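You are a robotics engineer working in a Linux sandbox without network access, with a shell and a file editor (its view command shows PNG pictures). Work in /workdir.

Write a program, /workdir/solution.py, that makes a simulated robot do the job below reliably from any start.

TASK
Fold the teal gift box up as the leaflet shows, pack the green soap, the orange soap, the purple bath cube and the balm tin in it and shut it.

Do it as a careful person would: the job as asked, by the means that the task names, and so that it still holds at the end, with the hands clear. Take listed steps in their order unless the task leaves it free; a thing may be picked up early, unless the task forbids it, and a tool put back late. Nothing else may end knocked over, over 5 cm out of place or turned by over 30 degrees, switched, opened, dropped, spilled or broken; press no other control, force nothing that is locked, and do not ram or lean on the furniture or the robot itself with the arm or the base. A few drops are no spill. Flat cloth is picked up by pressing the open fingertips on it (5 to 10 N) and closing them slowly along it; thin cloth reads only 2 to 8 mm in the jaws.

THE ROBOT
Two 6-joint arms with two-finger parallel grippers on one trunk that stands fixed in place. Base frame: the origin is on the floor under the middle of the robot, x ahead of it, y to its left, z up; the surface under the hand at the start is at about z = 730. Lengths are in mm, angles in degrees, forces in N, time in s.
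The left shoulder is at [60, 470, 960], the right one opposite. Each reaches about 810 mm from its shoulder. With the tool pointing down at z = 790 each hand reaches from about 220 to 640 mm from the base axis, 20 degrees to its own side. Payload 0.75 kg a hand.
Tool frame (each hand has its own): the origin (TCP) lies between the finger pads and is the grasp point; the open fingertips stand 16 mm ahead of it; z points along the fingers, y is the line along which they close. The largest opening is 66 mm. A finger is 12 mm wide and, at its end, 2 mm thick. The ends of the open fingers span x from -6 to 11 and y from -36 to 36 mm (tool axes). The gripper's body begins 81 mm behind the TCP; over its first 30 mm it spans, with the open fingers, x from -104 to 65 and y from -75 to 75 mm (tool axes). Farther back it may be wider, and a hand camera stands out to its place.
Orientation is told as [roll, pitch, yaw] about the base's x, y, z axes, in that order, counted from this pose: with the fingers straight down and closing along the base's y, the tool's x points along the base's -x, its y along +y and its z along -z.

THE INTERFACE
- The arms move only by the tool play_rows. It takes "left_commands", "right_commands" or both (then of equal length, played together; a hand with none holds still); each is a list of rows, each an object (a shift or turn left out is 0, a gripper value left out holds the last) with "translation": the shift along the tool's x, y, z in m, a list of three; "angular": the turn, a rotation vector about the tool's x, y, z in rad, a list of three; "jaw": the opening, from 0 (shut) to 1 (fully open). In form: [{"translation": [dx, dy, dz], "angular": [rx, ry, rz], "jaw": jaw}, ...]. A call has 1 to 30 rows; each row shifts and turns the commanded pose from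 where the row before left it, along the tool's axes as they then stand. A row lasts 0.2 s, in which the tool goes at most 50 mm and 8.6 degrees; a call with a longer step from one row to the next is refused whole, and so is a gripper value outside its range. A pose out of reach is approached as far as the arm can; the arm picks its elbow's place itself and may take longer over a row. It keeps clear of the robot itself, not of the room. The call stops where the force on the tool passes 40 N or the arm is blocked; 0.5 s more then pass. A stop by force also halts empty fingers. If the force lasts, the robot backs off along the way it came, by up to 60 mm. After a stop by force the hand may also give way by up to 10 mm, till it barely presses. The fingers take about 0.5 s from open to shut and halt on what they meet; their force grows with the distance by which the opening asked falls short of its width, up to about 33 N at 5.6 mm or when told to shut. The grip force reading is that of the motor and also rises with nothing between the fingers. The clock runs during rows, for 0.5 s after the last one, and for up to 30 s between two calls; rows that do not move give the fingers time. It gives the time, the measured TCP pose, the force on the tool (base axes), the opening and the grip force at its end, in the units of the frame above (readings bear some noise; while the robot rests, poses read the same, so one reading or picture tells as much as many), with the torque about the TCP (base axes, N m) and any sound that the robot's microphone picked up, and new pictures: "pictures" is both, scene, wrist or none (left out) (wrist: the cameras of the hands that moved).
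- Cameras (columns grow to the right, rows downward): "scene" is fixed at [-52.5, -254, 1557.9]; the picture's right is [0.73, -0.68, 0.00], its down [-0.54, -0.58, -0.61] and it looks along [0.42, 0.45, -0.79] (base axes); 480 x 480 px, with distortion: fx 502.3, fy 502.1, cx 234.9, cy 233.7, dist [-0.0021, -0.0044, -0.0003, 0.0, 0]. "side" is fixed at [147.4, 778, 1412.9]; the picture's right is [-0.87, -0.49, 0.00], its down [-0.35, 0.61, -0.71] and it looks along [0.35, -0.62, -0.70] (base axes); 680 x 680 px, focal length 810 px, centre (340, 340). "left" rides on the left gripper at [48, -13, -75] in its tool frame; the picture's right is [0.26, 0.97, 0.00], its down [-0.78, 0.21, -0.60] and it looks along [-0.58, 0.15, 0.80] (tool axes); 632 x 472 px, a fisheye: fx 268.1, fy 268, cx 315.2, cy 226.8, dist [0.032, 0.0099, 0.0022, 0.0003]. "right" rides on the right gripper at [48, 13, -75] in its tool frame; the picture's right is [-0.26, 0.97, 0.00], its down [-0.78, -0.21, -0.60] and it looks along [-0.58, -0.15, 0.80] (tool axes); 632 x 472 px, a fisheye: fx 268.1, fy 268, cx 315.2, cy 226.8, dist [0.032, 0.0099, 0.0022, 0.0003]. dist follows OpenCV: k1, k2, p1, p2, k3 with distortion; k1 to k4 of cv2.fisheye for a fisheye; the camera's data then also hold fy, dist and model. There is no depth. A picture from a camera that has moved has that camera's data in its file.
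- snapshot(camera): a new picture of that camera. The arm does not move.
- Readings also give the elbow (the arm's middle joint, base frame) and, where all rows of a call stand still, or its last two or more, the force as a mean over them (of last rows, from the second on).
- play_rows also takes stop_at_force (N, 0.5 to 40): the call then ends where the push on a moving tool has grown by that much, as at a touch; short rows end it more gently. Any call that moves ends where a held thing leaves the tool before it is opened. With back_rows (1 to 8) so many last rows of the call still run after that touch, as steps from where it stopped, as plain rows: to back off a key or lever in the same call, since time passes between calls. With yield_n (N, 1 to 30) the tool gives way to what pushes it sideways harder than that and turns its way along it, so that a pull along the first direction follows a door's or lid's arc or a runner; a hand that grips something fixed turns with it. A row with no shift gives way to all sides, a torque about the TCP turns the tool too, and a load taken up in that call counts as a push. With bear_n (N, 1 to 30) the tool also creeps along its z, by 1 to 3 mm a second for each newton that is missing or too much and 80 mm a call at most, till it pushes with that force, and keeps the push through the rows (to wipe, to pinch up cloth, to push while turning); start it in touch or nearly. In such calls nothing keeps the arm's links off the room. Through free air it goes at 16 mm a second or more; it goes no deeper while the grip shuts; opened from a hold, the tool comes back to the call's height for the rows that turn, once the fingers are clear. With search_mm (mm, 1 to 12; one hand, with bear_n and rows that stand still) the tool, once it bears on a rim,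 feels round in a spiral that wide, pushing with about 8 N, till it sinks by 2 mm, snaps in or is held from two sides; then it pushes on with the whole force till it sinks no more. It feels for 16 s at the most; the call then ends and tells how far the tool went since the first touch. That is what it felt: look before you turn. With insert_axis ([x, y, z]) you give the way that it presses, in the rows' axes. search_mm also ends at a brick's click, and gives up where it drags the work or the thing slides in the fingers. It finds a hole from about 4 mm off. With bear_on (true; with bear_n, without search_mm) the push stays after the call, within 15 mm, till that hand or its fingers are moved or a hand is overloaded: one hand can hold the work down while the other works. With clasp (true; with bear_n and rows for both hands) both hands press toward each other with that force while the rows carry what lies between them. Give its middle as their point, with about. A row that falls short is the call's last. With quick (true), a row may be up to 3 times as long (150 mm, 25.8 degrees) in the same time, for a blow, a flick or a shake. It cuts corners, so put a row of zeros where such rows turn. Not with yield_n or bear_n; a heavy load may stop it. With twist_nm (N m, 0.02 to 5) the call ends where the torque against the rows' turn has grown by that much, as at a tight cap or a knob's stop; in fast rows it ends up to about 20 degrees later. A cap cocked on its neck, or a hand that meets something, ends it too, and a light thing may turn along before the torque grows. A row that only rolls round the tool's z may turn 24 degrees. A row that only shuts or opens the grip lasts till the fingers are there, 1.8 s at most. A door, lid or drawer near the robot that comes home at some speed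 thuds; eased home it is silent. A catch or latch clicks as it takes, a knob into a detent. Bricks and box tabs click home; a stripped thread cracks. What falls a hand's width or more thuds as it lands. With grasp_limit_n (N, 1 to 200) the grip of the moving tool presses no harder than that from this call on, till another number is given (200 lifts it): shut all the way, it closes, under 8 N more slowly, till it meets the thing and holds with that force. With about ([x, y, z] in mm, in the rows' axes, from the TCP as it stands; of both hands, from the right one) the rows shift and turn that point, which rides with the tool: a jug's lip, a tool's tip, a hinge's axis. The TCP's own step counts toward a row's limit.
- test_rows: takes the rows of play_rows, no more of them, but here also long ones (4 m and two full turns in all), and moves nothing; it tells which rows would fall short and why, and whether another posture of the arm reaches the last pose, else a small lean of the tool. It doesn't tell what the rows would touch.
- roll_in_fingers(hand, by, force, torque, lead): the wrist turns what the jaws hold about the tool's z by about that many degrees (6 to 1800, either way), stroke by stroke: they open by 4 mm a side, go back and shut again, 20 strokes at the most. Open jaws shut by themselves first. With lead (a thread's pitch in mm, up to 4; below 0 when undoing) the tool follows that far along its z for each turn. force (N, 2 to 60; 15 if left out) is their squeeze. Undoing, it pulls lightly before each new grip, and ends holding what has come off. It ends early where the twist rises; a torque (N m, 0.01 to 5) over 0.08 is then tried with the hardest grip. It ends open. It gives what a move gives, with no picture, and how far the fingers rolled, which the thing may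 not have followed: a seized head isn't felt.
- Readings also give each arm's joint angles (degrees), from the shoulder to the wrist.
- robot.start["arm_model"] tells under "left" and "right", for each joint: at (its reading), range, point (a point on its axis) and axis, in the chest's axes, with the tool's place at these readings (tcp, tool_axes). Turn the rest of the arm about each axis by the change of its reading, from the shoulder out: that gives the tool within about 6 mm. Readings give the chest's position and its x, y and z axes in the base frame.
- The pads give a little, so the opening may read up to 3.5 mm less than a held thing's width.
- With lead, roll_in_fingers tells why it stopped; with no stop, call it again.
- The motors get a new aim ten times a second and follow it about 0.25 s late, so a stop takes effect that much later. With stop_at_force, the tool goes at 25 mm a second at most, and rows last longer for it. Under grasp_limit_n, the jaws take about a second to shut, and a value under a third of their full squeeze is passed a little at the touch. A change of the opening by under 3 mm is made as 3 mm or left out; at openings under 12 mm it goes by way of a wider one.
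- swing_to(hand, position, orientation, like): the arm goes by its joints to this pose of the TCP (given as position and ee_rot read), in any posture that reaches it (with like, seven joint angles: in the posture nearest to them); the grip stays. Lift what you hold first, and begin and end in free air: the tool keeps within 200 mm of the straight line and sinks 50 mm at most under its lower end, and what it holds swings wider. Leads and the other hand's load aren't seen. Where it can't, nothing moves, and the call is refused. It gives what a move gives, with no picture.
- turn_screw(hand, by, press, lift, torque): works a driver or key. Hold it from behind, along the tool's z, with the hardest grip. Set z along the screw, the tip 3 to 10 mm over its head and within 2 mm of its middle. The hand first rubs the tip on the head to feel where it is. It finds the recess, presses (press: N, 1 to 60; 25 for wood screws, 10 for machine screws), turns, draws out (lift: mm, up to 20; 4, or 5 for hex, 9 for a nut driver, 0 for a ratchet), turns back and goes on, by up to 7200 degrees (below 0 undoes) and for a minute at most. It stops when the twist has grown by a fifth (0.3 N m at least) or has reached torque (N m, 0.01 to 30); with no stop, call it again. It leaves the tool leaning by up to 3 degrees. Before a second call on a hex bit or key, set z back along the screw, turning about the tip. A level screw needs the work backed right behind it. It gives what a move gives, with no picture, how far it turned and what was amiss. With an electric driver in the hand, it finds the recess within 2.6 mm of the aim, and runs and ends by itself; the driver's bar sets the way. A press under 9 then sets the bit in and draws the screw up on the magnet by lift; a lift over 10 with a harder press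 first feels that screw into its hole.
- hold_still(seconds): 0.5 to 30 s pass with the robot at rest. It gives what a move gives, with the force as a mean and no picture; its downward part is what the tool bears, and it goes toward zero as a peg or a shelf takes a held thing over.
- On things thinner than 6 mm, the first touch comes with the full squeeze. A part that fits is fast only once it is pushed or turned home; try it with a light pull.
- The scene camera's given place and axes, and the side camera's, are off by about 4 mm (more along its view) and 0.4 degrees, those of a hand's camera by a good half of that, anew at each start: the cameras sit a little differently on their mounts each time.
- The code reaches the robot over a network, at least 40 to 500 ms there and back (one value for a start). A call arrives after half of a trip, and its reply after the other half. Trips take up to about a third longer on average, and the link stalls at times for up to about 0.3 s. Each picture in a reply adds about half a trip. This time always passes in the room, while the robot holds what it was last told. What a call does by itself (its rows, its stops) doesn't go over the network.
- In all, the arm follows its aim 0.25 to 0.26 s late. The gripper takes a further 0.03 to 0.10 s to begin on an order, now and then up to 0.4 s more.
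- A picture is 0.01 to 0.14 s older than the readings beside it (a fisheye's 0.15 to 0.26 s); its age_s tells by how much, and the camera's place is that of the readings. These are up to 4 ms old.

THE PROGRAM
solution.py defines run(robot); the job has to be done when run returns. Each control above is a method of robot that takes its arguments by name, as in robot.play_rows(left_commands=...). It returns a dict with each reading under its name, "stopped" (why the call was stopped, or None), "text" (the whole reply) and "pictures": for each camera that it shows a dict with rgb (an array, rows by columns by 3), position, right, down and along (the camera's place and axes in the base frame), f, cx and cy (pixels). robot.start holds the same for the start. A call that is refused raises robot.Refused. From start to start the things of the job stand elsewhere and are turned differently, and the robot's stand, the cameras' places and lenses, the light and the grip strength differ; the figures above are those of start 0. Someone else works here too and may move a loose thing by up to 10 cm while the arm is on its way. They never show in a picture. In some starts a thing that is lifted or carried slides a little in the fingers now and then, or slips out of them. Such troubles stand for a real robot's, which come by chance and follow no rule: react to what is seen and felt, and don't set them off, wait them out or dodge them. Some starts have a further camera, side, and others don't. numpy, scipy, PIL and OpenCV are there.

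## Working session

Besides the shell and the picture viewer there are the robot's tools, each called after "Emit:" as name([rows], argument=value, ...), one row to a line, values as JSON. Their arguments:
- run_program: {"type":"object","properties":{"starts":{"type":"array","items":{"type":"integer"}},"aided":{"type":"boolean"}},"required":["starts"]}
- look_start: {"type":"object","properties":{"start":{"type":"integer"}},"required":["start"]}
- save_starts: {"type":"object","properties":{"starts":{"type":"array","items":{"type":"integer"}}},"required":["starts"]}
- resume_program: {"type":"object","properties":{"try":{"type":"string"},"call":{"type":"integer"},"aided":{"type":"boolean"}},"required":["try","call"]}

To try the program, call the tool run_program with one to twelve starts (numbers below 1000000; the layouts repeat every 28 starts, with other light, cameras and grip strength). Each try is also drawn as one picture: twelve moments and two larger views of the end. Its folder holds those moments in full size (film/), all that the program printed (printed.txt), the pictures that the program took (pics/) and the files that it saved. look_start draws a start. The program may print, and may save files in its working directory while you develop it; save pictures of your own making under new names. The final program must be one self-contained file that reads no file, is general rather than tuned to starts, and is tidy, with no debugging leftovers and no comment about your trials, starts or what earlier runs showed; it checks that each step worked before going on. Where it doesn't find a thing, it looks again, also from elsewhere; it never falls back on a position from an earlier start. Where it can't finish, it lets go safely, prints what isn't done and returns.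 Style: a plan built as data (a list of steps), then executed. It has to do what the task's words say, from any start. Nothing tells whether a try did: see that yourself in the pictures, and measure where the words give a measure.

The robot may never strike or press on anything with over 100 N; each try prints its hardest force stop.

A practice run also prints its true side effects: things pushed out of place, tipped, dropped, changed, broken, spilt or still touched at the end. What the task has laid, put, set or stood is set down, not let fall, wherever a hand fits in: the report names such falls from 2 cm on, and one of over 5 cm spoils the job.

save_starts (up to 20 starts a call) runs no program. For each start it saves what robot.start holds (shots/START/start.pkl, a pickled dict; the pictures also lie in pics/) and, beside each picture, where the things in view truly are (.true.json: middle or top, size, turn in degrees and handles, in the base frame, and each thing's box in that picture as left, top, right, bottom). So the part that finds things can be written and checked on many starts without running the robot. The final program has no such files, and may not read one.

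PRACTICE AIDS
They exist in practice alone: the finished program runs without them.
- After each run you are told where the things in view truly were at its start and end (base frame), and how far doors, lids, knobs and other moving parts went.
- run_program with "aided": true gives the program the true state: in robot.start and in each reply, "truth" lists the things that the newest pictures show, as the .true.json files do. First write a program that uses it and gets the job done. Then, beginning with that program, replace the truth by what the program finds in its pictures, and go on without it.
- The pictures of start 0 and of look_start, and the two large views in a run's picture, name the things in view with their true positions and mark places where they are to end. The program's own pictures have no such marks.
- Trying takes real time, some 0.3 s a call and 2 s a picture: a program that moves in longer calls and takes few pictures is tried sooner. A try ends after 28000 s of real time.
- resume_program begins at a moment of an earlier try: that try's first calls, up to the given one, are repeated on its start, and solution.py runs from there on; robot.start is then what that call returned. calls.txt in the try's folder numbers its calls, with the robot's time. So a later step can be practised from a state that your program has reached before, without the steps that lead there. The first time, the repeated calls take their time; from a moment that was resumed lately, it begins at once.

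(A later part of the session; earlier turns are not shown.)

```bash
cd /workdir; cat src/c_picture.py src/d_world.py
```

```text
class Picture:
    """One picture with its lens; the camera's frame has x to the right, y down and z along the view."""

    def __init__(self, data):
        self.pose = frame([data["right"], data["down"], data["along"]], data["position"])
        self.focus = vec(data["f"], data.get("fy", data["f"]))
        self.centre = vec(data["cx"], data["cy"])
        self.fisheye = data.get("model") == "fisheye"
        dist = np.zeros(5) if data.get("dist") is None else data["dist"]
        self.radial = dist[:4] if self.fisheye else [dist[0], dist[1], dist[4], 0.0]
        self.rgb = np.asarray(data["rgb"], np.float32)
        self.bright = self.rgb.max(2)
        self.cyan = self.rgb[..., 1:].min(2) - self.rgb[..., 0]
        smooth = cv2.GaussianBlur(self.rgb, (0, 0), 0.7)
        blue_green = smooth[..., 1:].min(2)
        teal = (blue_green - smooth[..., 0]) / (blue_green + 20)
        lit = (smooth.max(2) > 0.3 * np.percentile(self.bright, 90)) | (teal > 0.27)
        # 1 on the teal card, -1 on anything else, 0 where the robot or darkness hides the view.
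        self.card = np.clip((teal - 0.1) / 0.08, -1, 1) * lit

    def hide_fingers(self, mount, width):
        for sign in (1, -1):
            corners = [(x, sign * (width / 2 + y), -h) for h in (-0.5, 25, 50, 70)
                       for x in (-5.5 - 0.36 * h, 5.5 + 0.22 * h) for y in (-0.7, 3.4 + 0.42 * h)]
            outline = cv2.convexHull(self.pixels(apply(inverse(mount), corners)).astype(np.int32))
            cv2.fillConvexPoly(self.card, outline, 0.0)

    def stretch(self, radius):
        square = np.minimum(radius * radius, 3.0)
        a, b, c, d = self.radial
        return 1 + square * (a + square * (b + square * (c + square * d)))

    def pixels(self, points):
        off = norm(points[..., :2]) + 1e-9
        radius = np.arctan2(off, points[..., 2]) if self.fisheye else off / np.maximum(points[..., 2], 1.0)
        return points[..., :2] * (radius * self.stretch(radius) / off)[..., None] * self.focus + self.centre

    def rays(self, pixels):
        flat = (pixels - self.centre) / self.focus
        seen = norm(flat) + 1e-9
        radius = seen
        for _ in range(5):
            radius = seen / self.stretch(radius)
        angle = radius if self.fisheye else np.arctan(radius)
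        return np.concatenate([flat * (np.sin(angle) / seen)[..., None], np.cos(angle)[..., None]], -1)

    def shows(self, points, border=4):
        pixels = self.pixels(points)
        size = vec(*self.bright.shape[::-1])
        return (pixels > border).all(-1) & (pixels < size - border).all(-1) & (points[..., 2] > 0.15 * norm(points))


def sample(image, pixels):
    grid = pixels.reshape(-1, pixels.shape[-2], 2).astype(np.float32)
    found = cv2.remap(image, grid[..., 0], grid[..., 1], cv2.INTER_LINEAR, borderValue=0)
    return found.reshape(pixels.shape[:-1] + image.shape[2:])


def across(picture, points, along, outward):
    """Where edge points are seen, and the edges' outward normals in the picture."""
    pixels = picture.pixels(points)
    tangent = picture.pixels(points + 0.3 * along) - pixels
    normal = tangent[:, ::-1] * (1, -1) / (norm(tangent)[:, None] + 1e-9)
    side = ((picture.pixels(points + 0.3 * outward) - pixels) * normal).sum(1)
    return pixels, normal * np.where(side < 0, -1, 1)[:, None]


def step_place(profiles, index, half):
    """Offset, in samples, of the step in each profile from the given index."""
    part = profiles[np.arange(len(profiles))[:, None], index[:, None] + np.arange(-half, half + 1)]
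    rise = part[:, :1] - part[:, -1:]
    share = (part - part[:, -1:]) / np.where(np.abs(rise) < 1, 1, rise)
    return np.clip(share, 0, 1).sum(1) - 0.5 - half


def fit_mount(picture, mount, width):
    """Corrects a hand camera's place from the outline of the dark fingers; gives it with the number of matches."""
    points, along, middles = [], [], []
    for sign in (1, -1):
        for a, b, count in (((4.8, 0, 0), (-4.8, 0, 0), 4), ((-4.8, 0, 0), (-28.1, 6.3, -66), 10),
                            ((4.8, 2.66, 0), (10.25, 13.1, -26), 8)):
            a, b = ((vec(*end) + Y * width / 2) * (1, sign, 1) for end in (a, b))
            for share in np.linspace(0.2, 0.8, count) if count == 4 else np.linspace(0.06, 0.95, count):
                points.append(a + share * (b - a))
                along.append((b - a) / norm(b - a))
                middles.append((-0.5, sign * (width / 2 + 3), -16))
    axes, given = mount[:3, :3], mount[:3, 3]
    points, along, middles, place = np.array(points), np.array(along), np.array(middles), given
    for span in (16, 12, 6, 3):
        pixels, normal = across(picture, (points - place) @ axes, along @ axes, (points - middles) @ axes)
        offsets = np.arange(-span - 2, span + 2.01, 0.5)
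        bright = sample(picture.bright, pixels[:, None] + offsets[:, None] * normal[:, None])
        i = np.arange(4, len(offsets) - 4)
        score = np.where((bright[:, i - 4] < 70) & (bright[:, i + 4] > 90), bright[:, i + 1] - bright[:, i - 1], 0)
        score = score * np.exp(-0.5 * (offsets[i] / span) ** 2)
        best, found = score.argmax(1) + 4, score.max(1) > 10
        target = pixels + normal * (offsets[best] + 0.5 * step_place(bright, best, 4))[:, None]
        for _ in range(4):
            miss, *moved = (((picture.pixels((points - place - 0.01 * way) @ axes) - target) * normal).sum(1)
                            for way in (0 * X, X, Y, Z))
            slope = (np.array(moved) - miss).T / 0.01
            weight = found / ((span / 6) ** 2 + miss ** 2)
            place = place - np.linalg.solve(slope.T @ (slope * weight[:, None]) + np.eye(3) / 6,
                                            slope.T @ (weight * miss) + (place - given) / 6)
    return frame(axes.T, place), int((found & (np.abs(miss) < 0.6)).sum())
BOX, ANGLES = slice(0, 3), slice(3, 17)
ARM = {"left": slice(17, 34), "right": slice(34, 51)}
FOUND = 0.55  # Share of the box's edges that a picture has to confirm.
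ARM_SPREAD = vec(0.8, 0.8, 1, 3, 3, 3, 2, 2, 2, 0.2, 0.2, 0.8, 0.8, 0.8, 0.25, 0.25, 0.25)


def screws(axes, points):
    """Velocity fields of turns by one degree."""
    return np.radians(np.hstack([axes, np.cross(points, axes)]))


SLIDES = np.hstack([np.zeros((3, 3)), np.eye(3)])


def lying(x, y, yaw):
    return shift(x, y, TABLE + CARD / 2) @ turn(Z, yaw)


class World:
    """A Kalman filter over the box's place, its creases and the errors of the arms' readings.

    An arm's error consists of six joint offsets, a shift and a tilt of its foot, and a passing rest.
    """

    def __init__(self, chains):
        self.chains = chains
        self.looks = dict.fromkeys(HANDS, 0)
        self.x = np.zeros(51)
        self.cov = np.diag(np.r_[15, 15, 3, np.full(14, 0.2), ARM_SPREAD, ARM_SPREAD] ** 2)

    def box(self):
        return lying(*self.x[BOX])

    def put(self, pose, mm, degrees):
        """Takes it that the box has been moved to about this pose."""
        self.x[BOX] = *pose[:2, 3], np.degrees(np.arctan2(pose[1, 0], pose[0, 0]))
        self.loosen(mm, degrees)

    def panels(self):
        return placed_panels(self.box(), self.x[ANGLES])

    def angle(self, panel):
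        return self.x[2 + INDEX[panel]]

    def spread(self, panel):
        return np.sqrt(np.diag(self.cov))[2 + INDEX[panel]]

    def crease(self, panel):
        return self.panels()[PARENT[INDEX[panel]]] @ CREASE[INDEX[panel]]

    def gap(self, points):
        """How near points come to the card."""
        poses = self.panels()
        local = (points - poses[:, None, :3, 3]) @ poses[:, :3, :3]
        outside = (local[..., :2] @ BOUNDS[:, :, :2].transpose(0, 2, 1) + BOUNDS[:, None, :, 2]).max(2)
        return np.hypot(outside.clip(0), local[..., 2]).min()

    def expect(self, panel, angle, spread):
        i = 2 + INDEX[panel]
        self.cov[i, :] = self.cov[:, i] = 0
        self.x[i], self.cov[i, i] = angle, spread ** 2

    def doubt(self, degrees, *panels):
        for panel in panels:
            self.cov[2 + INDEX[panel], 2 + INDEX[panel]] += degrees ** 2

    def loosen(self, mm, degrees):
        self.cov[BOX, BOX] += np.diag([mm, mm, degrees]) ** 2

    def arm_moved(self, hand, degrees):
        keep = np.exp(-degrees / 40)
        rest = slice(ARM[hand].start + 11, ARM[hand].stop)
        self.x[rest] *= keep
        self.cov[rest, :] *= keep
        self.cov[:, rest] *= keep
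        self.cov[rest, rest] += np.diag(ARM_SPREAD[11:] ** 2) * (1 - keep ** 2)

    def foot(self, hand):
        error = self.x[ARM[hand]]
        return shift(*error[6:9]) @ turn((*error[9:11], 0), about=self.chains[hand].shoulder)

    def tip(self, hand, q):
        """Where the fingertips truly are at these joint readings."""
        error = self.x[ARM[hand]]
        return displaced(self.foot(hand) @ self.chains[hand].forward(q + error[:6])[0], error[11:14], error[14:])

    def joints(self, hand, pose, q=None):
        error = self.x[ARM[hand]]
        plain = inverse(self.foot(hand)) @ displaced(pose, -error[11:14], -error[14:])
        q, miss = self.chains[hand].solve(plain, None if q is None else q + error[:6])
        return q - error[:6], miss

    def slopes(self, hand, q, points, owners, gradient):
        """How each edge point's offset in the picture changes with the state."""
        poses = self.panels()
        creases = np.array([poses[PARENT[i]] @ CREASE[i] for i in range(1, len(NAMES))])
        tip, joints, axes = self.chains[hand].forward(q)
        wrench = np.hstack([np.cross(points, gradient), gradient])
        slopes = np.zeros((len(points), len(self.x)))
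        slopes[:, BOX] = wrench @ np.vstack([SLIDES[:2], screws(Z, poses[0, :3, 3])]).T
        slopes[:, ANGLES] = wrench @ screws(creases[:, :3, 0], creases[:, :3, 3]).T * CARRIED[owners]
        slopes[:, ARM[hand]] = -wrench @ np.vstack([screws(axes, joints), SLIDES, screws(np.eye(3)[:2], joints[1]),
                                                    SLIDES, screws(np.eye(3), tip[:3, 3])]).T
        return slopes

    def edges(self, camera):
        """Outline points on the faces turned to the camera, with their directions and outward normals."""
        poses = self.panels()
        points, axes = edge_points(poses), poses[EDGE_OWNERS, :3, :3]
        outward, face = np.einsum("nij,nj->ni", axes, EDGE_NORMALS), axes[:, :, 2]
        points += face * (CARD / 2 * np.sign(((camera[:3, 3] - points) * face).sum(1)))[:, None]
        return points, np.cross(face, outward), outward

    def outline(self, picture, camera):
        """The edge points in view: their numbers, pixels and normals, and whether no card lies behind them."""
        points, along, outward = self.edges(camera)
        poses, axes, eye = self.panels(), camera[:3, :3], camera[:3, 3]
        local = (points - eye) @ axes
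        k = np.flatnonzero(picture.shows(local))
        pixels, normal = across(picture, local[k], along[k] @ axes, outward[k] @ axes)
        inside, on, near, far = (cast(poses, eye, picture.rays(pixels + off * normal) @ axes.T) for off in (-3, 0, 3, 6))
        distance, behind = norm(local[k]), np.minimum(near, far).min(0)
        faced = inside.argmin(0) == EDGE_OWNERS[k]
        keep = (on.min(0) > distance - 4) & np.isfinite(inside.min(0)) & (np.isinf(behind) | faced & (behind > distance + 8))
        return k[keep], pixels[keep], normal[keep], np.isinf(behind[keep])

    def match(self, picture, camera, span):
        """Edge points that the picture shows within span pixels, their places there, and how many it should show."""
        k, pixels, normal, free = self.outline(picture, camera)
        if not len(k):
            return k, pixels, normal, 0
        offsets = np.arange(-span - 3, span + 3.01, 0.5)
        track = pixels[:, None] + offsets[:, None] * normal[:, None]
        card, cyan = sample(picture.card, track), sample(picture.cyan, track)
        i = np.arange(6, len(offsets) - 6)
        fall = (cyan[:, i - 2] - cyan[:, i + 2]) / (np.maximum(cyan[:, i - 2], cyan[:, i + 2]).clip(0) + 15)
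        inside, outside = card[:, i - 6] + card[:, i - 4], card[:, i + 6] + card[:, i + 4]
        strength = np.where(free[:, None], fall * (outside < -0.8), np.abs(fall) * (np.abs(outside) > 0.3) * (span < 9))
        score = np.where((inside > 0.8) & (strength > 0.16), np.abs(cyan[:, i - 1] - cyan[:, i + 1]), 0)
        score = score * np.exp(-0.5 * (offsets[i] / (span + 1)) ** 2)
        best, found = score.argmax(1) + 6, score.max(1) > 1
        target = pixels + normal * (offsets[best] + 0.5 * step_place(cyan, best, 3))[:, None]
        hidden = (card[:, np.abs(offsets) <= 3] == 0).any(1)
        return k[found], target[found], normal[found], int((found | ~hidden).sum())

    def search_place(self, picture, camera, spread):
        """Moves the box to where the outline of its well-known panels fits the picture best."""
        k, _, normal, free = self.outline(picture, camera)
        known = ~(CARRIED & (np.sqrt(np.diag(self.cov))[ANGLES] > 5)).any(1)[EDGE_OWNERS[k]] & free
        if known.sum() < 20:
            return
        stride = 1 + known.sum() // 150
        points, normal = self.edges(camera)[0][k[known]][::stride], normal[known][::stride]
        grid = np.stack(np.meshgrid(*[np.linspace(-2.8, 2.8, count) for count in (19, 19, 11)]), -1).reshape(-1, 3)
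        moves = grid * spread
        reach = 3 + 0.35 * spread[0] * picture.focus[0] / np.median(norm(points - camera[:3, 3]))
        arms = (points[:, :2] - self.x[:2]) @ (1, 1j)
        flat = arms * np.exp(1j * np.radians(moves[:, 2:])) + ((moves[:, :2] + self.x[:2]) @ (1, 1j))[:, None]
        pixels = picture.pixels(apply(inverse(camera), np.stack(np.broadcast_arrays(flat.real, flat.imag, points[:, 2]), -1)))
        blurred = cv2.GaussianBlur(picture.card, (0, 0), reach / 2)
        score = (sample(blurred, pixels - reach * normal) - sample(blurred, pixels + reach * normal)).mean(1)
        self.x[BOX] += moves[(score - 0.012 * norm(grid) ** 2).argmax()]

    def search_angle(self, picture, camera, panel):
        """Turns a panel to the angle at which its edges and its area fit the picture best."""
        i, mean, spread = 2 + INDEX[panel], self.angle(panel), self.spread(panel)
        angles = np.arange(max(-12, mean - 3 * spread), min(135, mean + 3 * spread), 3.0)
        pixels = np.stack(np.meshgrid(*[np.arange(4, size, 7) for size in picture.card.shape[::-1]]), -1).reshape(-1, 2)
        card, rays = picture.card[pixels[:, 1], pixels[:, 0]], picture.rays(pixels) @ camera[:3, :3].T
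        moved = CARRIED[:, INDEX[panel] - 1]
        bare = (card != 0) & np.isinf(cast(self.panels(), camera[:3, 3], rays, ~moved)).all(0)
        scores = []
        for angle in angles:
            self.x[i] = angle
            k, _, _, due = self.match(picture, camera, 3)
            covered = np.isfinite(cast(self.panels(), camera[:3, 3], rays[bare], moved)).any(0)
            scores.append(2 * len(k) - due + 0.25 * card[bare][covered].sum() - 2 * ((angle - mean) / spread) ** 2)
        self.x[i] = angles[np.argmax(scores)]

    def refine(self, hand, q, mount, picture, prior, spans):
        """Fits the whole state to the picture's edges; gives its covariance and the numbers of fitting and due points."""
        knowledge = np.linalg.inv(self.cov)
        for span in spans:
            k, target, normal, due = self.match(picture, self.tip(hand, q) @ mount, span)
            if len(k) < 12:
                return self.cov, 0, due
            for _ in range(2):
                camera = self.tip(hand, q) @ mount
                points = self.edges(camera)[0][k]
                miss, *moved = (((picture.pixels(apply(inverse(camera), points + 0.05 * way)) - target) * normal).sum(1)
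                                for way in (0 * X, X, Y, Z))
                slopes = self.slopes(hand, q, points, EDGE_OWNERS[k], (np.array(moved) - miss).T / 0.05)
                weight = 0.2 / (max(0.7, span / 4) ** 2 + miss ** 2)
                total = knowledge + slopes.T @ (slopes * weight[:, None])
                self.x = self.x - np.linalg.solve(total, slopes.T @ (weight * miss) + knowledge @ (self.x - prior))
        return np.linalg.inv(total), int((np.abs(miss) < 1.5).sum()), due

    def observe(self, hand, q, mount, picture):
        """Takes in a hand camera's picture, if the box is found in it; gives the share of its edges that fit."""
        prior, camera = self.x.copy(), self.tip(hand, q) @ mount
        rough = self.looks[hand] < 3
        spread = np.sqrt(np.diag(self.cov)[BOX] + rough * vec(12, 12, 3) ** 2)
        if spread[:2].max() > 2.5:
            self.search_place(picture, camera, np.maximum(spread, (spread[:2].max(), spread[:2].max(), 1)))
        unsure = [panel for panel in NAMES[1:] if self.spread(panel) > 5]
        for panel in unsure + unsure[:-1]:
            self.search_angle(picture, camera, panel)
        spans = (30, 20, 12, 6, 3, 3) if rough or spread[0] > 14 else (12, 7, 4, 3, 3)
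        cov, fitting, due = self.refine(hand, q, mount, picture, prior, spans)
        share = fitting / max(due, 30)
        if share < FOUND:
            self.x = prior
        else:
            self.cov = cov
            self.looks[hand] += 1
        return share
```

```bash
cd /workdir; cat src/e_motion.py src/f_survey.py
```

```text
OPEN = 66.0
# Degrees by which each joint trails its command, turning backward and forward.
LEADS = np.array([[-0.1, -1.25, -0.55, -0.2, -0.15, -0.25], [0.25, 0.7, 0.2, 0.25, 0.45, 0.25]])
STIFFNESS = vec(2.4, 4.6, 4.0, 0.7, 1.1, 0.3)  # N m per degree

# Points of the gripper's rail and of its camera parts; below PLATFORM_TOP they keep beyond PLATFORM_EDGE.
BULK = np.array([(x, y, -h) for spans in (((-36, 28), (-77, 77), (92, 128)), ((-124, -36), (-25, 25), (110, 160)),
                                          ((20, 63), (-29, 29), (82, 112)))
                 for x, y, h in product(*(np.linspace(a, b, (b - a) // 12 + 2) for a, b in spans))])
PLATFORM_EDGE, PLATFORM_TOP = 186.0, 842.0


def hand_points(width):
    """Points of the gripper and along its fingers' edges, without their tips."""
    return np.vstack([BULK, [(x, sign * (width / 2 + y), -h) for h in range(14, 68, 3) for sign in (1, -1)
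                             for x in (-4.8 - 0.35 * h, 4.8 + 0.21 * h) for y in (0, 2.7 + 0.4 * h)]])


class Failed(Exception):
    """A step could not be done."""


class Arm:
    """One arm's readings and the command that it was last given."""

    def __init__(self, name, start):
        self.name = name
        self.chain = Chain(start["arm_model"][name], vec(*start["chest position"]))
        self.read(start)
        self.forget()
        self.leads, self.trim = LEADS.copy(), np.zeros(6)
        self.mount = self.given_mount = inverse(self.reading) @ Picture(start["pictures"][name]).pose
        self.mount_matches = 30

    def read(self, reply):
        def value(key):
            return np.array(reply[f"{self.name}_{key}"], float)

        tool = shift(*value("position"))
        tool[:3, :3] = Rotation.from_euler("xyz", value("ee_rot"), degrees=True).as_matrix()
        self.reading = tool @ DOWN @ TIP
        self.q = self.chain.solve(self.reading, value("joint angles")[JOINTS])[0]
        self.width, self.grip, self.force = float(value("width")), float(value("grip_force")), value("contact_force")

    def forget(self):
        """After a stop the robot goes on from where the arm is."""
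        self.command, self.aim, self.way = self.reading, self.q.copy(), np.zeros(6)
        self.push, self.finger, self.jaw = np.zeros(3), 0.0, None

    def row(self, q, jaw, push, finger):
        """The row that brings the joints to q, leading each by its friction and by its share of the push."""
        self.way = np.clip(self.way + (q - self.aim) / 0.08, -1, 1)
        self.aim, self.finger = q, finger
        self.push = self.push + (push - self.push) * min(1.0, 9.0 / (norm(push - self.push) + 1e-9))
        tip, points, axes = self.chain.forward(q)
        torque = np.cross(axes, apply(tip, Y * finger) - points) @ self.push / 1000
        way = self.way.copy()
        way[1] = max(way[1], min(0.0, -1 - self.push[2] / 5))
        lead = self.leads.mean(0) + way * (self.leads[1] - self.leads[0]) / 2
        wanted = self.chain.forward(q + lead + self.trim + torque / STIFFNESS)[0] @ inverse(TIP)
        last = self.command @ inverse(TIP)
        move, spin = difference(last, wanted)
        share = min(1.0, 49.0 / (norm(move) + 1e-9), 8.5 / (norm(spin) + 1e-9))
        self.command = displaced(last, share * move, share * spin) @ TIP
        row = {"translation": list(share * move @ last[:3, :3] / 1000),
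               "angular": list(np.radians(share * spin @ last[:3, :3]))}
        if jaw is not None and jaw != self.jaw:
            row["jaw"], self.jaw = float(np.clip(jaw / OPEN, 0, 1)), jaw
        return row

    def learn(self):
        """Refines the leads from where the arm has come to rest in free air."""
        error = np.clip(self.aim - self.q + self.trim, -0.6, 0.6)
        self.leads += 0.3 * error * [self.way < -0.9, self.way > 0.9]
        self.leads = np.clip(self.leads, LEADS - 0.7, LEADS + 0.7)


class Rig:
    """The robot with what is known about the room."""

    def __init__(self, robot):
        self.robot = robot
        self.arms = {hand: Arm(hand, robot.start) for hand in HANDS}
        self.world = World({hand: arm.chain for hand, arm in self.arms.items()})
        self.fixed_cameras = [name for name in robot.start["pictures"] if name not in HANDS]
        self.clearance, self.clicks, self.troubled = None, 0, False
        self.packed, self.handed_over = set(), None
        for hand in HANDS:
            self.check_mount(hand, Picture(robot.start["pictures"][hand]))

    def check_mount(self, hand, picture):
        arm = self.arms[hand]
        if arm.width > OPEN - 1 and arm.mount_matches < 44:
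            mount, matches = fit_mount(picture, arm.given_mount, arm.width)
            if matches > arm.mount_matches:
                arm.mount, arm.mount_matches = mount, matches

    def tip(self, hand):
        return self.world.tip(hand, self.arms[hand].q)

    def goal(self, hand):
        return self.world.tip(hand, self.arms[hand].aim)

    def call(self, control, **arguments):
        reply = getattr(self.robot, control)(**arguments)
        self.clicks += str(reply.get("heard")).count("click")
        if control != "snapshot":
            for hand, arm in self.arms.items():
                before = arm.q
                arm.read(reply)
                self.world.arm_moved(hand, norm(arm.q - before))
        return reply

    def play(self, hand, postures, jaw=None, hold=0, push=(0, 0, 0), finger=0.0, **options):
        """Runs through joint postures; tells whether the run came to its end.

        The push is a force that the tips are to exert, at the place finger along their closing line.
        A run that is stopped while it pushes on purpose, or because card left the jaws, is taken up again.
        """
        arm, push = self.arms[hand], vec(*push)
        jaws = list(jaw) if np.ndim(jaw) else [jaw] * len(postures)
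        rows = list(zip(postures, jaws))
        rows += rows[-1:] * hold
        stops = 0
        while rows:
            commands = [arm.row(q, opening, push, finger) for q, opening in rows[:30]]
            reply = self.call("play_rows", **{hand + "_commands": commands}, **options)
            if any("out of reach" in key for key in reply):
                arm.forget()
                return False
            if not reply["stopped"]:
                rows = rows[30:]
                continue
            stops += 1
            emptied = "left the tool" in reply["stopped"]
            self.recover(hand)
            if stops > 3 or not (emptied or push.any()) or "stop_at_force" in options:
                return False
            row = re.search(r"row (\d+)", reply["stopped"])
            rows = rows[max(0, min(int(row[1]), len(rows)) - 2) if row else 0:]
            push = push if emptied else 0.6 * push
        return True

    def recover(self, hand):
        """A stop ends all commands, so a hand that was holding the work down takes that up again."""
        for name, arm in self.arms.items():
            aim, push, finger = arm.aim, arm.push, arm.finger
            arm.forget()
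            if name != hand and push.any():
                self.call("play_rows", **{name + "_commands": [arm.row(aim, None, push, finger) for _ in range(3)]})

    def release(self, hand, opening):
        """Opens the jaws where they stand, and makes sure of it."""
        for _ in range(3):
            self.stay(hand, jaw=opening, hold=1, grasp_limit_n=200)
            if self.arms[hand].width > opening - 4:
                return
            self.arms[hand].jaw = None
        raise Failed(f"the {hand} jaws don't open")

    def reach(self, hand, poses, q=None):
        """Joint postures along poses, as far as the arm can take them."""
        found = []
        for pose in poses:
            q, miss = self.world.joints(hand, pose, q)
            bulk = apply(pose, BULK)
            cramped = ((bulk[:, 0] < PLATFORM_EDGE) & (bulk[:, 2] < PLATFORM_TOP)).any()
            if miss > 0.5 or cramped or self.arms[hand].chain.margin(q) < 1.2:
                break
            found.append(q)
        return found

    def postures(self, hand, poses, q=None):
        found = self.reach(hand, poses, q)
        if len(found) < len(poses):
            raise Failed(f"a pose is out of the {hand} arm's reach")
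        return found

    def effort(self, hand, poses, spare=0.0):
        """How awkward it is to go to the first of these poses and through the rest; infinite if it can't be done."""
        arm, found = self.arms[hand], self.reach(hand, poses)
        if len(found) < len(poses) or min(map(arm.chain.margin, found)) < spare:
            return np.inf
        tight = max(0.0, 9 - min(map(arm.chain.margin, found)))
        return np.abs(np.diff(found, axis=0)).sum() + 0.1 * np.abs(found[0] - arm.aim).sum() + 15 * tight

    def easiest(self, hand, options, poses):
        """Of options, each with its own cost, the one whose poses suit the arm best."""
        efforts = {option: cost + self.effort(hand, poses(option)) for option, cost in options.items()}
        if not np.isfinite(min(efforts.values())):
            raise Failed(f"the work is out of the {hand} arm's reach")
        return min(efforts, key=efforts.get)

    def follow(self, hand, poses, **options):
        """Runs through poses; fails if the arm is stopped on its way."""
        if not self.play(hand, self.postures(hand, poses, self.arms[hand].aim), **options):
            raise Failed(f"the {hand} arm was stopped")

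    def move(self, hand, pose, step=30.0, swing=6.0, **options):
        self.follow(hand, line(self.goal(hand), pose, step, swing), **options)

    def stay(self, hand, hold=2, **options):
        self.play(hand, [self.arms[hand].aim], hold=hold, **options)

    def wait(self, seconds):
        self.call("hold_still", seconds=seconds)

    def sweep(self, hand, start, end):
        """Joint postures straight from one to another, spaced to fit the rows' limits."""
        chain = self.arms[hand].chain
        count = int(np.abs(end - start).max() / 8) + 1
        while True:
            postures = [start + (end - start) * k / count for k in range(count + 1)]
            poses = [chain.forward(q)[0] for q in postures]
            if all(norm(move) < 42 and norm(spin) < 8 for move, spin in map(difference, poses, poses[1:])):
                return postures[1:]
            count += 1 + count // 10

    def lifted(self, hand, q, level):
        """The posture q, with the fingertips raised to a level if they are below it."""
        pose = self.world.tip(hand, q)
        return (self.reach(hand, [shift(z=level - pose[2, 3]) @ pose], q) or [q])[0] if pose[2, 3] < level else q

    def travel(self, hand, pose, height=100.0, jaw=None):
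        """Goes up to a height over the table, across to a place above the pose and down to it."""
        arm, here = self.arms[hand], self.goal(hand)
        rise, fall = (line(end, shift(z=max(0, TABLE + height - end[2, 3])) @ end) for end in (here, pose))
        rise = self.reach(hand, rise, arm.aim) or [arm.aim]
        last = self.postures(hand, [pose])
        fall = last + self.reach(hand, fall, last[0])
        level = min(self.world.tip(hand, q)[2, 3] for q in (rise[-1], fall[-1]))
        postures = rise + [self.lifted(hand, q, level) for q in self.sweep(hand, rise[-1], fall[-1])] + fall[::-1]
        arm.trim = np.zeros(6)
        if not self.play(hand, postures, jaw=[None] * len(rise) + [jaw] * (len(postures) - len(rise)), hold=1):
            raise Failed(f"the {hand} arm was stopped on its way")

    def withdraw(self, hand, back=0.0, height=120.0):
        """Eases off, draws the fingers back along themselves and lifts them, as far as the arm can."""
        here = self.goal(hand)
        out = shift(z=3) @ here @ shift(z=-back)
        poses = line(here, shift(z=3) @ here, 1.5) + line(shift(z=3) @ here, out, 15)
        poses += line(out, shift(z=max(0, TABLE + height - out[2, 3])) @ out)
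        self.play(hand, self.reach(hand, poses, self.arms[hand].aim))

    def picture(self, hand):
        """A picture from the hand once it has come to rest; the picture's place renews the readings."""
        arm = self.arms[hand]
        time.sleep(0.3)
        picture = Picture(self.call("snapshot", camera=hand)["pictures"][hand])
        arm.reading = picture.pose @ inverse(arm.given_mount)
        arm.q = arm.chain.solve(arm.reading, arm.q)[0]
        if not arm.push.any() and arm.grip < 2:
            arm.learn()
        self.check_mount(hand, picture)
        picture.hide_fingers(arm.mount, arm.width)
        return picture

    def fixed_views(self):
        pictures = [Picture(self.call("snapshot", camera=name)["pictures"][name]) for name in self.fixed_cameras]
        return [(picture, picture.pose) for picture in pictures]

    def view(self, hand):
        """A picture from the hand, with the camera's true pose."""
        picture = self.picture(hand)
        return picture, self.tip(hand) @ self.arms[hand].mount

    def look(self, hand):
        """Measures the box from where the hand is; gives the view, or None if the box isn't found in it."""
        arm, picture = self.arms[hand], self.picture(hand)
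        share = self.world.observe(hand, arm.q, arm.mount, picture)
        return (picture, self.tip(hand) @ arm.mount) if share >= FOUND else None

    def correct(self, hand):
        """Makes up, from now on, for part of what the arm is off its aim."""
        arm = self.arms[hand]
        arm.trim = np.clip(arm.trim + 0.6 * (arm.aim - arm.q), -0.6, 0.6)

    def settle(self, hand, target, within=2.0, look=False):
        """Brings the tips to target(), which is worked out anew after a look."""
        for attempt in range(4):
            self.move(hand, target(), step=10, hold=2)
            if look and attempt == 0:
                self.look(hand)
            move, spin = difference(self.tip(hand), target())
            if norm(move) < within and norm(spin) < 0.6 * within:
                return
            self.correct(hand)
        if norm(move) > within + 5:
            raise Failed(f"the {hand} hand is held off its place")
CELL = 4.0
GRID = np.stack(np.meshgrid(np.arange(100, 760, CELL), np.arange(-560, 760, CELL), indexing="ij"), -1)
ITEM_HEIGHT, BOARD = 18.0, 8.0
# Length and width of each thing to be packed.
ITEMS = {"green soap": (50, 33), "orange soap": (50, 33), "purple bath cube": (36, 36), "balm tin": (37, 37)}


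def from_above(view, image, z, grid=GRID):
    """An image of a view (a picture and its camera's pose), laid out on a level grid; 0 outside the picture."""
    picture, camera = view
    local = apply(inverse(camera), np.dstack([grid, np.full(grid.shape[:2], z)]))
    return sample(image, picture.pixels(local)) * picture.shows(local)


def find_blank(views):
    """Place and turn of the flat blank, and how much of its outline was seen."""
    card = np.clip(sum(from_above(view, view[0].card, TABLE) for view in views), -1, 1).astype(np.float32)
    best = (0.0, None)
    for yaw in range(-180, 180, 3):
        inside = np.zeros((151, 151), np.uint8)
        for *_, outline in PANELS.values():
            corners = np.array(outline) @ turn(Z, yaw)[:2, :2].T / CELL + 75
            cv2.fillConvexPoly(inside, corners[:, ::-1].round().astype(np.int32), 1)
        near = cv2.dilate(inside, np.ones((15, 15), np.uint8))
        score = cv2.filter2D(card, -1, (2.0 * inside - near) / near.sum(), borderType=cv2.BORDER_CONSTANT)
        if score.max() > best[0]:
            best = (score.max(), vec(*GRID.reshape(-1, 2)[score.argmax()], yaw))
    return best


def likeness(picture, item):
    """How much each pixel has of an item's colour."""
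    smooth = cv2.GaussianBlur(picture.rgb, (0, 0), 0.8)
    red, green, blue = np.moveaxis(smooth / (smooth.sum(2, keepdims=True) + 30), 2, 0)
    colour = {
        "green soap": (green - np.maximum(red, blue) + 0.01) / 0.09,
        "orange soap": np.minimum(red - green - 0.06, 2 * (green - blue)) / 0.12 * (smooth[..., 0] > 70),
        "purple bath cube": np.minimum(blue - green - 0.01, 5 * (red - green + 0.02)) / 0.09,
        "balm tin": (red - green - 3 * np.maximum(green - blue, 0) - 0.05) / 0.15,
    }[item]
    return np.clip(colour, 0, 1).astype(np.float32)


def find_item(views, item):
    """The likeliest place of an item within the arms' reach, and how clearly it stands out there."""
    total = 0
    for view in views:
        colour = from_above(view, likeness(view[0], item), TABLE + BOARD + ITEM_HEIGHT / 2)
        contrast = cv2.GaussianBlur(colour, (0, 0), 3.0) - cv2.GaussianBlur(colour, (0, 0), 8.0)
        total = total + contrast - 0.5 * cv2.GaussianBlur(colour, (0, 0), 14.0)
    total = total * (GRID[..., 0] > 200) * (norm(GRID) < 700)
    return total.max(), GRID.reshape(-1, 2)[total.argmax()]


def map_clearance(views, box, items):
    """For each cell, the distance to the nearest thing that stands on the table."""
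    distance = norm(GRID - box[:2, 3])
    bare, odd = np.zeros(GRID.shape[:2], bool), np.zeros(GRID.shape[:2], bool)
    for view in views:
        rgb = cv2.GaussianBlur(view[0].rgb, (0, 0), 1.0)
        warmth = from_above(view, (rgb[..., 0] - rgb[..., 2]) / (rgb[..., 0] + rgb[..., 2] + 10), TABLE)
        card = from_above(view, view[0].card, TABLE)
        ring = (card < -0.9) & (distance < 280)
        if ring.sum() > 200:
            wood = np.median(warmth[ring])
            usual = (warmth > 0.4 * wood) & (warmth < wood + 0.22)
            bare |= (card < -0.9) & usual | (card > 0.9) & (distance < 300)
            odd |= (card < -0.9) & ~usual
    blocked = (odd & ~bare & (GRID[..., 0] > 330)).astype(np.uint8)
    blocked = cv2.morphologyEx(blocked, cv2.MORPH_OPEN, np.ones((5, 5), np.uint8))
    for place in items:
        blocked[norm(GRID - place) < 62] = 1
    blocked[GRID[..., 0] < 110] = 1
    return CELL * (cv2.distanceTransform(1 - blocked, cv2.DIST_L2, 5) - cv2.distanceTransform(blocked, cv2.DIST_L2, 5))
```

```bash
cd /workdir; cat src/g_handling.py
```

```text
PARKED = {LEFT: tool(330, 430, 930), RIGHT: tool(310, -290, 930)}
SIDES = ("right side", "left side")
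LEANS = {(flip, pitch): 14 * abs(pitch) for flip in (0, 180) for pitch in (0, 13, -13, 20, -20)}

# Where the box's middle has to lie for each kind of work: the best place, the ranges of x and y,
# and points in the box's frame where a hand needs room on the table.
STATIONS = {
    "sides": ((422, 235), (400, 448), (170, 340), [(165, 0), (-165, 0)]),
    "ears": ((352, 210), (335, 402), (185, 280), [(-55, -185), (74, -185)]),
    "front": ((342, 198), (325, 358), (175, 218), [(-50, -165), (0, -165)]),
    "wings": ((425, 175), (400, 465), (110, 260), [(160, 186), (0, 292)]),
    "packing": ((340, 115), (324, 362), (100, 190), [(-70, -70)]),
}


def over(y, z, flip, pitch=0.0, roll=0.0, opening=0.0):
    """In a crease's frame: jaws that close across the crease, the inner finger's tip at y and z."""
    return shift(0, y, z) @ turn(X, roll) @ shift(y=opening / 2) @ turn(Y, pitch) @ turn(Z, flip) @ DOWN


def park(rig, hand, height=130.0):
    if norm(rig.goal(hand)[:3, 3] - PARKED[hand][:3, 3]) > 30:
        rig.travel(hand, PARKED[hand], height, jaw=OPEN)


def hover(rig, hand, point, height, yaw=0.0, lean=0.0):
    """Takes the hand's camera to a height over a point, or as near to it as the arm can."""
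    shoulder = rig.arms[hand].chain.shoulder[:2]
    for nearer in np.arange(0, 0.6, 0.04):
        place = point + nearer * (shoulder + (330, 0) - point)
        pose = shift(*place, TABLE + height) @ turn(Z, yaw) @ tool(48, 0, 0, 0, 0, lean)
        if rig.reach(hand, [pose]):
            return rig.travel(hand, pose, height, jaw=OPEN)
    raise Failed(f"the {hand} camera can't be taken there")


def inspect(rig, y=0.0, height=165.0):
    """Measures the box from above; where it isn't found, looks again from higher up and searches more widely."""
    world = rig.world
    for higher, yaw, mm, degrees in ((0, 0, 0, 0), (40, 25, 14, 5), (80, -25, 35, 10), (80, 60, 35, 15)):
        world.loosen(mm, degrees)
        world.doubt(mm / 2, *(panel for panel in NAMES[1:] if world.spread(panel) > 2))
        hover(rig, LEFT, apply(world.box(), (0, y, 0))[:2], height + higher, yaw)
        view = rig.look(LEFT)
        if view:
            return view
    raise Failed("the box isn't found")


def approach(rig, hand, pose, jaw, height=100.0):
    """Takes the hand to pose() and looks from there; a box that isn't as expected is searched for first."""
    rig.world.loosen(1.5, 0.5)
    rig.travel(hand, pose(), height, jaw)
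    if not rig.look(hand) and hand == LEFT and not rig.arms[RIGHT].push.any():
        rig.world.loosen(6, 2)
        inspect(rig, height=max(165.0, height))
        rig.travel(hand, pose(), height, jaw)
        rig.look(hand)


def hold(rig, hand, place, press, above=42.0, height=100.0):
    """Holds the box down with the shut fingertips at a place in its frame."""
    world = rig.world
    approach(rig, hand, lambda: world.box() @ shift(z=above) @ place, OPEN, height)
    rig.stay(hand, jaw=0, hold=0, grasp_limit_n=200)
    rig.settle(hand, lambda: world.box() @ shift(z=8) @ place)
    rig.move(hand, world.box() @ place, step=4, push=-press * Z, hold=2)


def grip_card(rig, hand, force=200):
    rig.stay(hand, jaw=0, hold=0 if force > 30 else 3, grasp_limit_n=force)
    if rig.arms[hand].width > 5:
        raise Failed("the jaws didn't shut on the card")


def pinch(rig, panel, flip, pitch=0.0):
    """Straddles a raised panel, scoops it upright and grips it; gives the grip's pose in the crease's frame."""
    world, length = rig.world, LENGTH[panel]

    def straddle():
        """The panel's free edge, the fingertips' height, and the inner fingertip's place and the opening."""
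        _, out, top = polar(length, max(world.angle(panel), 12))
        low = max(3.0, top - 21 + 1.5 * (54 - length) / 2)
        foot = out * low / top
        opening = np.clip(abs(out - foot) + 14, 24, OPEN)
        return top, low, (out + foot - opening) / 2, opening

    def above():
        top, _, inner, opening = straddle()
        return world.crease(panel) @ over(inner, top + 25, flip, pitch, 0, opening)

    def around():
        _, low, inner, opening = straddle()
        return world.crease(panel) @ over(inner, low, flip, pitch, 0, opening)

    approach(rig, LEFT, above, straddle()[3])
    rig.move(LEFT, above(), jaw=straddle()[3], grasp_limit_n=200)
    rig.settle(LEFT, around, look=world.angle(panel) < 60)
    crease, angle, depth = world.crease(panel), max(world.angle(panel), 12), straddle()[0] - straddle()[1]
    poses, jaws = [], []
    for a in [angle] * 2 + list(steps(angle, 85, 6)) if angle < 80 else []:
        _, out, top = polar(length, a)
        gap = depth * cos(a) / sin(a)
        poses.append(crease @ over(out - gap, top - depth, flip, pitch, 0, gap))
        jaws.append(max(0.0, gap - 3))
    grip = over(0, length - depth, flip, pitch)
    rig.follow(LEFT, poses + [crease @ grip] * 2, jaw=jaws + [0, 0])
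    grip_card(rig, LEFT)
    return grip


def on_table(points, places):
    """Points of the box's frame as complex numbers, with the box at each of the places."""
    return (points[:, :2] @ (1, 1j)) * np.exp(1j * np.radians(places[..., 2:])) + (places[..., :2] @ (1, 1j))[..., None]


def crowding(rig, points, places):
    """By how many mm points of the box's frame come too near to other things, with the box at each of the places."""
    flat = on_table(points, places)
    cells = (np.stack([flat.real, flat.imag], -1) - GRID[0, 0]) / CELL
    room = sample(rig.clearance, cells[..., ::-1].clip(0, vec(*rig.clearance.shape[::-1]) - 1))
    room = np.where(points[:, 2] > 10, np.minimum(room, flat.real - 170), room)
    return np.maximum(0, 14 - room.min(-1))


def footprint(rig):
    return edge_points(placed_panels(np.eye(4), rig.world.x[ANGLES]))[::6]


def better_place(rig, station):
    """Where the box should be moved for a kind of work, or None if it lies well enough."""
    best, xs, ys, needed = STATIONS[station]
    points = np.vstack([footprint(rig), [(x, y, 0) for x, y in needed]])
    places = np.array([(x, y, 0) for x in np.linspace(xs[0] + 12, xs[1] - 10, 4) for y in np.arange(ys[0] + 10, ys[1] - 5, 5)])
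    crowded = crowding(rig, points, places)
    choice = (6 * crowded + norm(places[:, :2] - best)).argmin()
    now = rig.world.x[BOX]
    inside = xs[0] < now[0] < xs[1] and ys[0] < now[1] < ys[1] and abs(wrap(now[2])) < 6
    near = norm(now[:2] - places[choice, :2]) < 14 or not (station == "packing" or rig.troubled)
    return None if inside and near and crowding(rig, points, now[None])[0] < crowded[choice] + 9 else places[choice]


def strain(rig, points):
    """By how many mm points on the table, as complex numbers, lie beyond where the left hand works with ease."""
    distance = abs(points - rig.arms[LEFT].chain.shoulder[:2] @ (1, 1j))
    return np.maximum.reduce([distance - 565, 270 - distance, 262 - points.real]).clip(0)


def free_way(rig, goal, handle):
    """Poses that take the box to a place past the other things, with its point handle well within the arm's reach."""
    start, middle = rig.world.x[BOX], 48j
    share, ways, detours = np.linspace(0, 1, 41), [], []
    first, last = (place[0] + 1j * place[1] + middle * np.exp(1j * np.radians(place[2])) for place in (start, goal))
    spin = wrap(goal[2] - start[2])
    for spin in [spin] + [spin - 360 * np.sign(spin)] * int(abs(spin) > 140):
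        for timing in ((0, 1), (0.3, 1), (0, 0.7), (0.3, 0.7)):
            yaw = start[2] + np.interp(share, timing, (0, spin))
            for bow in (x + 1j * y for x in range(-120, 121, 20) for y in range(-120, 121, 30)):
                centre = first + (last - first) * share + bow * np.minimum(1, 1.3 * sin(180 * share))
                centre = centre - middle * np.exp(1j * np.radians(yaw))
                ways.append(np.stack([centre.real, centre.imag, yaw], 1))
                detours.append(abs(bow) + 10 * (timing != (0, 1)))
    ways = np.array(ways)
    crowded = crowding(rig, footprint(rig), ways[:, ::2])
    strained = strain(rig, on_table(handle[None], ways)).max((1, 2))
    way = ways[(crowded.max(1) + 2 * crowded.mean(1) + strained + 0.03 * np.array(detours)).argmin()]
    progress = np.r_[0, np.cumsum(norm(np.diff(way, axis=0) * (1, 1, 3)) + 1e-6)]
    return [lying(*(np.interp(done, progress, part) for part in way.T)) for done in steps(0, progress[-1], 12)]


def carry(rig, goal):
    """Takes the box by a raised side and slides it toward a place."""
    world = rig.world
    side = SIDES[0] if world.angle(SIDES[0]) > 60 else max(SIDES, key=world.angle)
    crease, before = CREASE[INDEX[side]], world.angle(side)
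    way = [world.box()] + free_way(rig, goal, crease[:3, 3])

    def merit(lean):
        poses = [way[0] @ crease @ over(40 * cos(before), 3, *lean)] + [pose @ crease @ over(0, 33, *lean) for pose in way]
        found = rig.reach(LEFT, poses)
        return len(found) - 0.01 * LEANS[lean] + 0.03 * min([*map(rig.arms[LEFT].chain.margin, found), 20])

    grip = crease @ pinch(rig, side, *max(LEANS, key=merit))
    way = [shift(z=1.5) @ pose @ grip for pose in free_way(rig, goal, crease[:3, 3])]
    rig.play(LEFT, rig.reach(LEFT, way, rig.arms[LEFT].aim), hold=1)
    world.put(rig.tip(LEFT) @ inverse(grip), 7, 3)
    world.expect(side, max(before, 48), 8 if before < 70 else 2)
    rig.release(LEFT, OPEN if before < 70 else 26)
    rig.withdraw(LEFT)


def make_room(rig, station, y=0.0):
    """Brings the box to where a kind of work can be done, unless it is there."""
    for _ in range(4):
        goal, rig.troubled = better_place(rig, station), False
        if goal is None:
            return
        carry(rig, goal)
        inspect(rig, y)
    raise Failed("the box doesn't stay where it is put")


def slide(rig, move):
    """Drags the flat blank along with the fingertips pressed on it."""
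    world, place = rig.world, tool(0, 45, CARD / 2, -rig.world.x[2])
    hold(rig, LEFT, place, 9)
    rig.move(LEFT, shift(*move) @ rig.goal(LEFT), step=12, push=-9 * Z, hold=1)
    world.put(rig.tip(LEFT) @ inverse(place), 9, 3)
    rig.withdraw(LEFT)


def survey(rig):
    """Finds the blank, learns the left arm's errors from it and maps what else stands on the table."""
    world = rig.world
    for hand in HANDS:
        park(rig, hand, 200)
    views = rig.fixed_views()
    seen, place = find_blank(views)
    if seen < 0.6:
        hover(rig, LEFT, vec(400, 220), 270)
        seen, place = find_blank(views + [rig.view(LEFT)])
    if seen < 0.5:
        raise Failed("the blank isn't found")
    world.put(lying(*place), 0, 0)
    items = [find_item(views, item)[1] for item in ITEMS]
    for offset, height, yaw, lean in (((0, 40), 170, 0, 0), ((-20, 0), 120, 80, 15), ((20, 90), 120, -80, -15)):
        hover(rig, LEFT, apply(world.box(), (*offset, 0))[:2], height, yaw, lean)
        views.append(rig.look(LEFT) or inspect(rig))
    rig.clearance = map_clearance(views, world.box(), items)


def acquaint_right(rig):
    """Learns the right arm's errors from a few looks at the box."""
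    park(rig, LEFT)
    for place in (tool(0, -260, 170, 90, -10, -20), tool(-60, -250, 120, 45, -10, -25), tool(-40, -220, 100, 0, -15, -25)):
        rig.travel(RIGHT, rig.world.box() @ place, 150, jaw=OPEN)
        rig.look(RIGHT)
```

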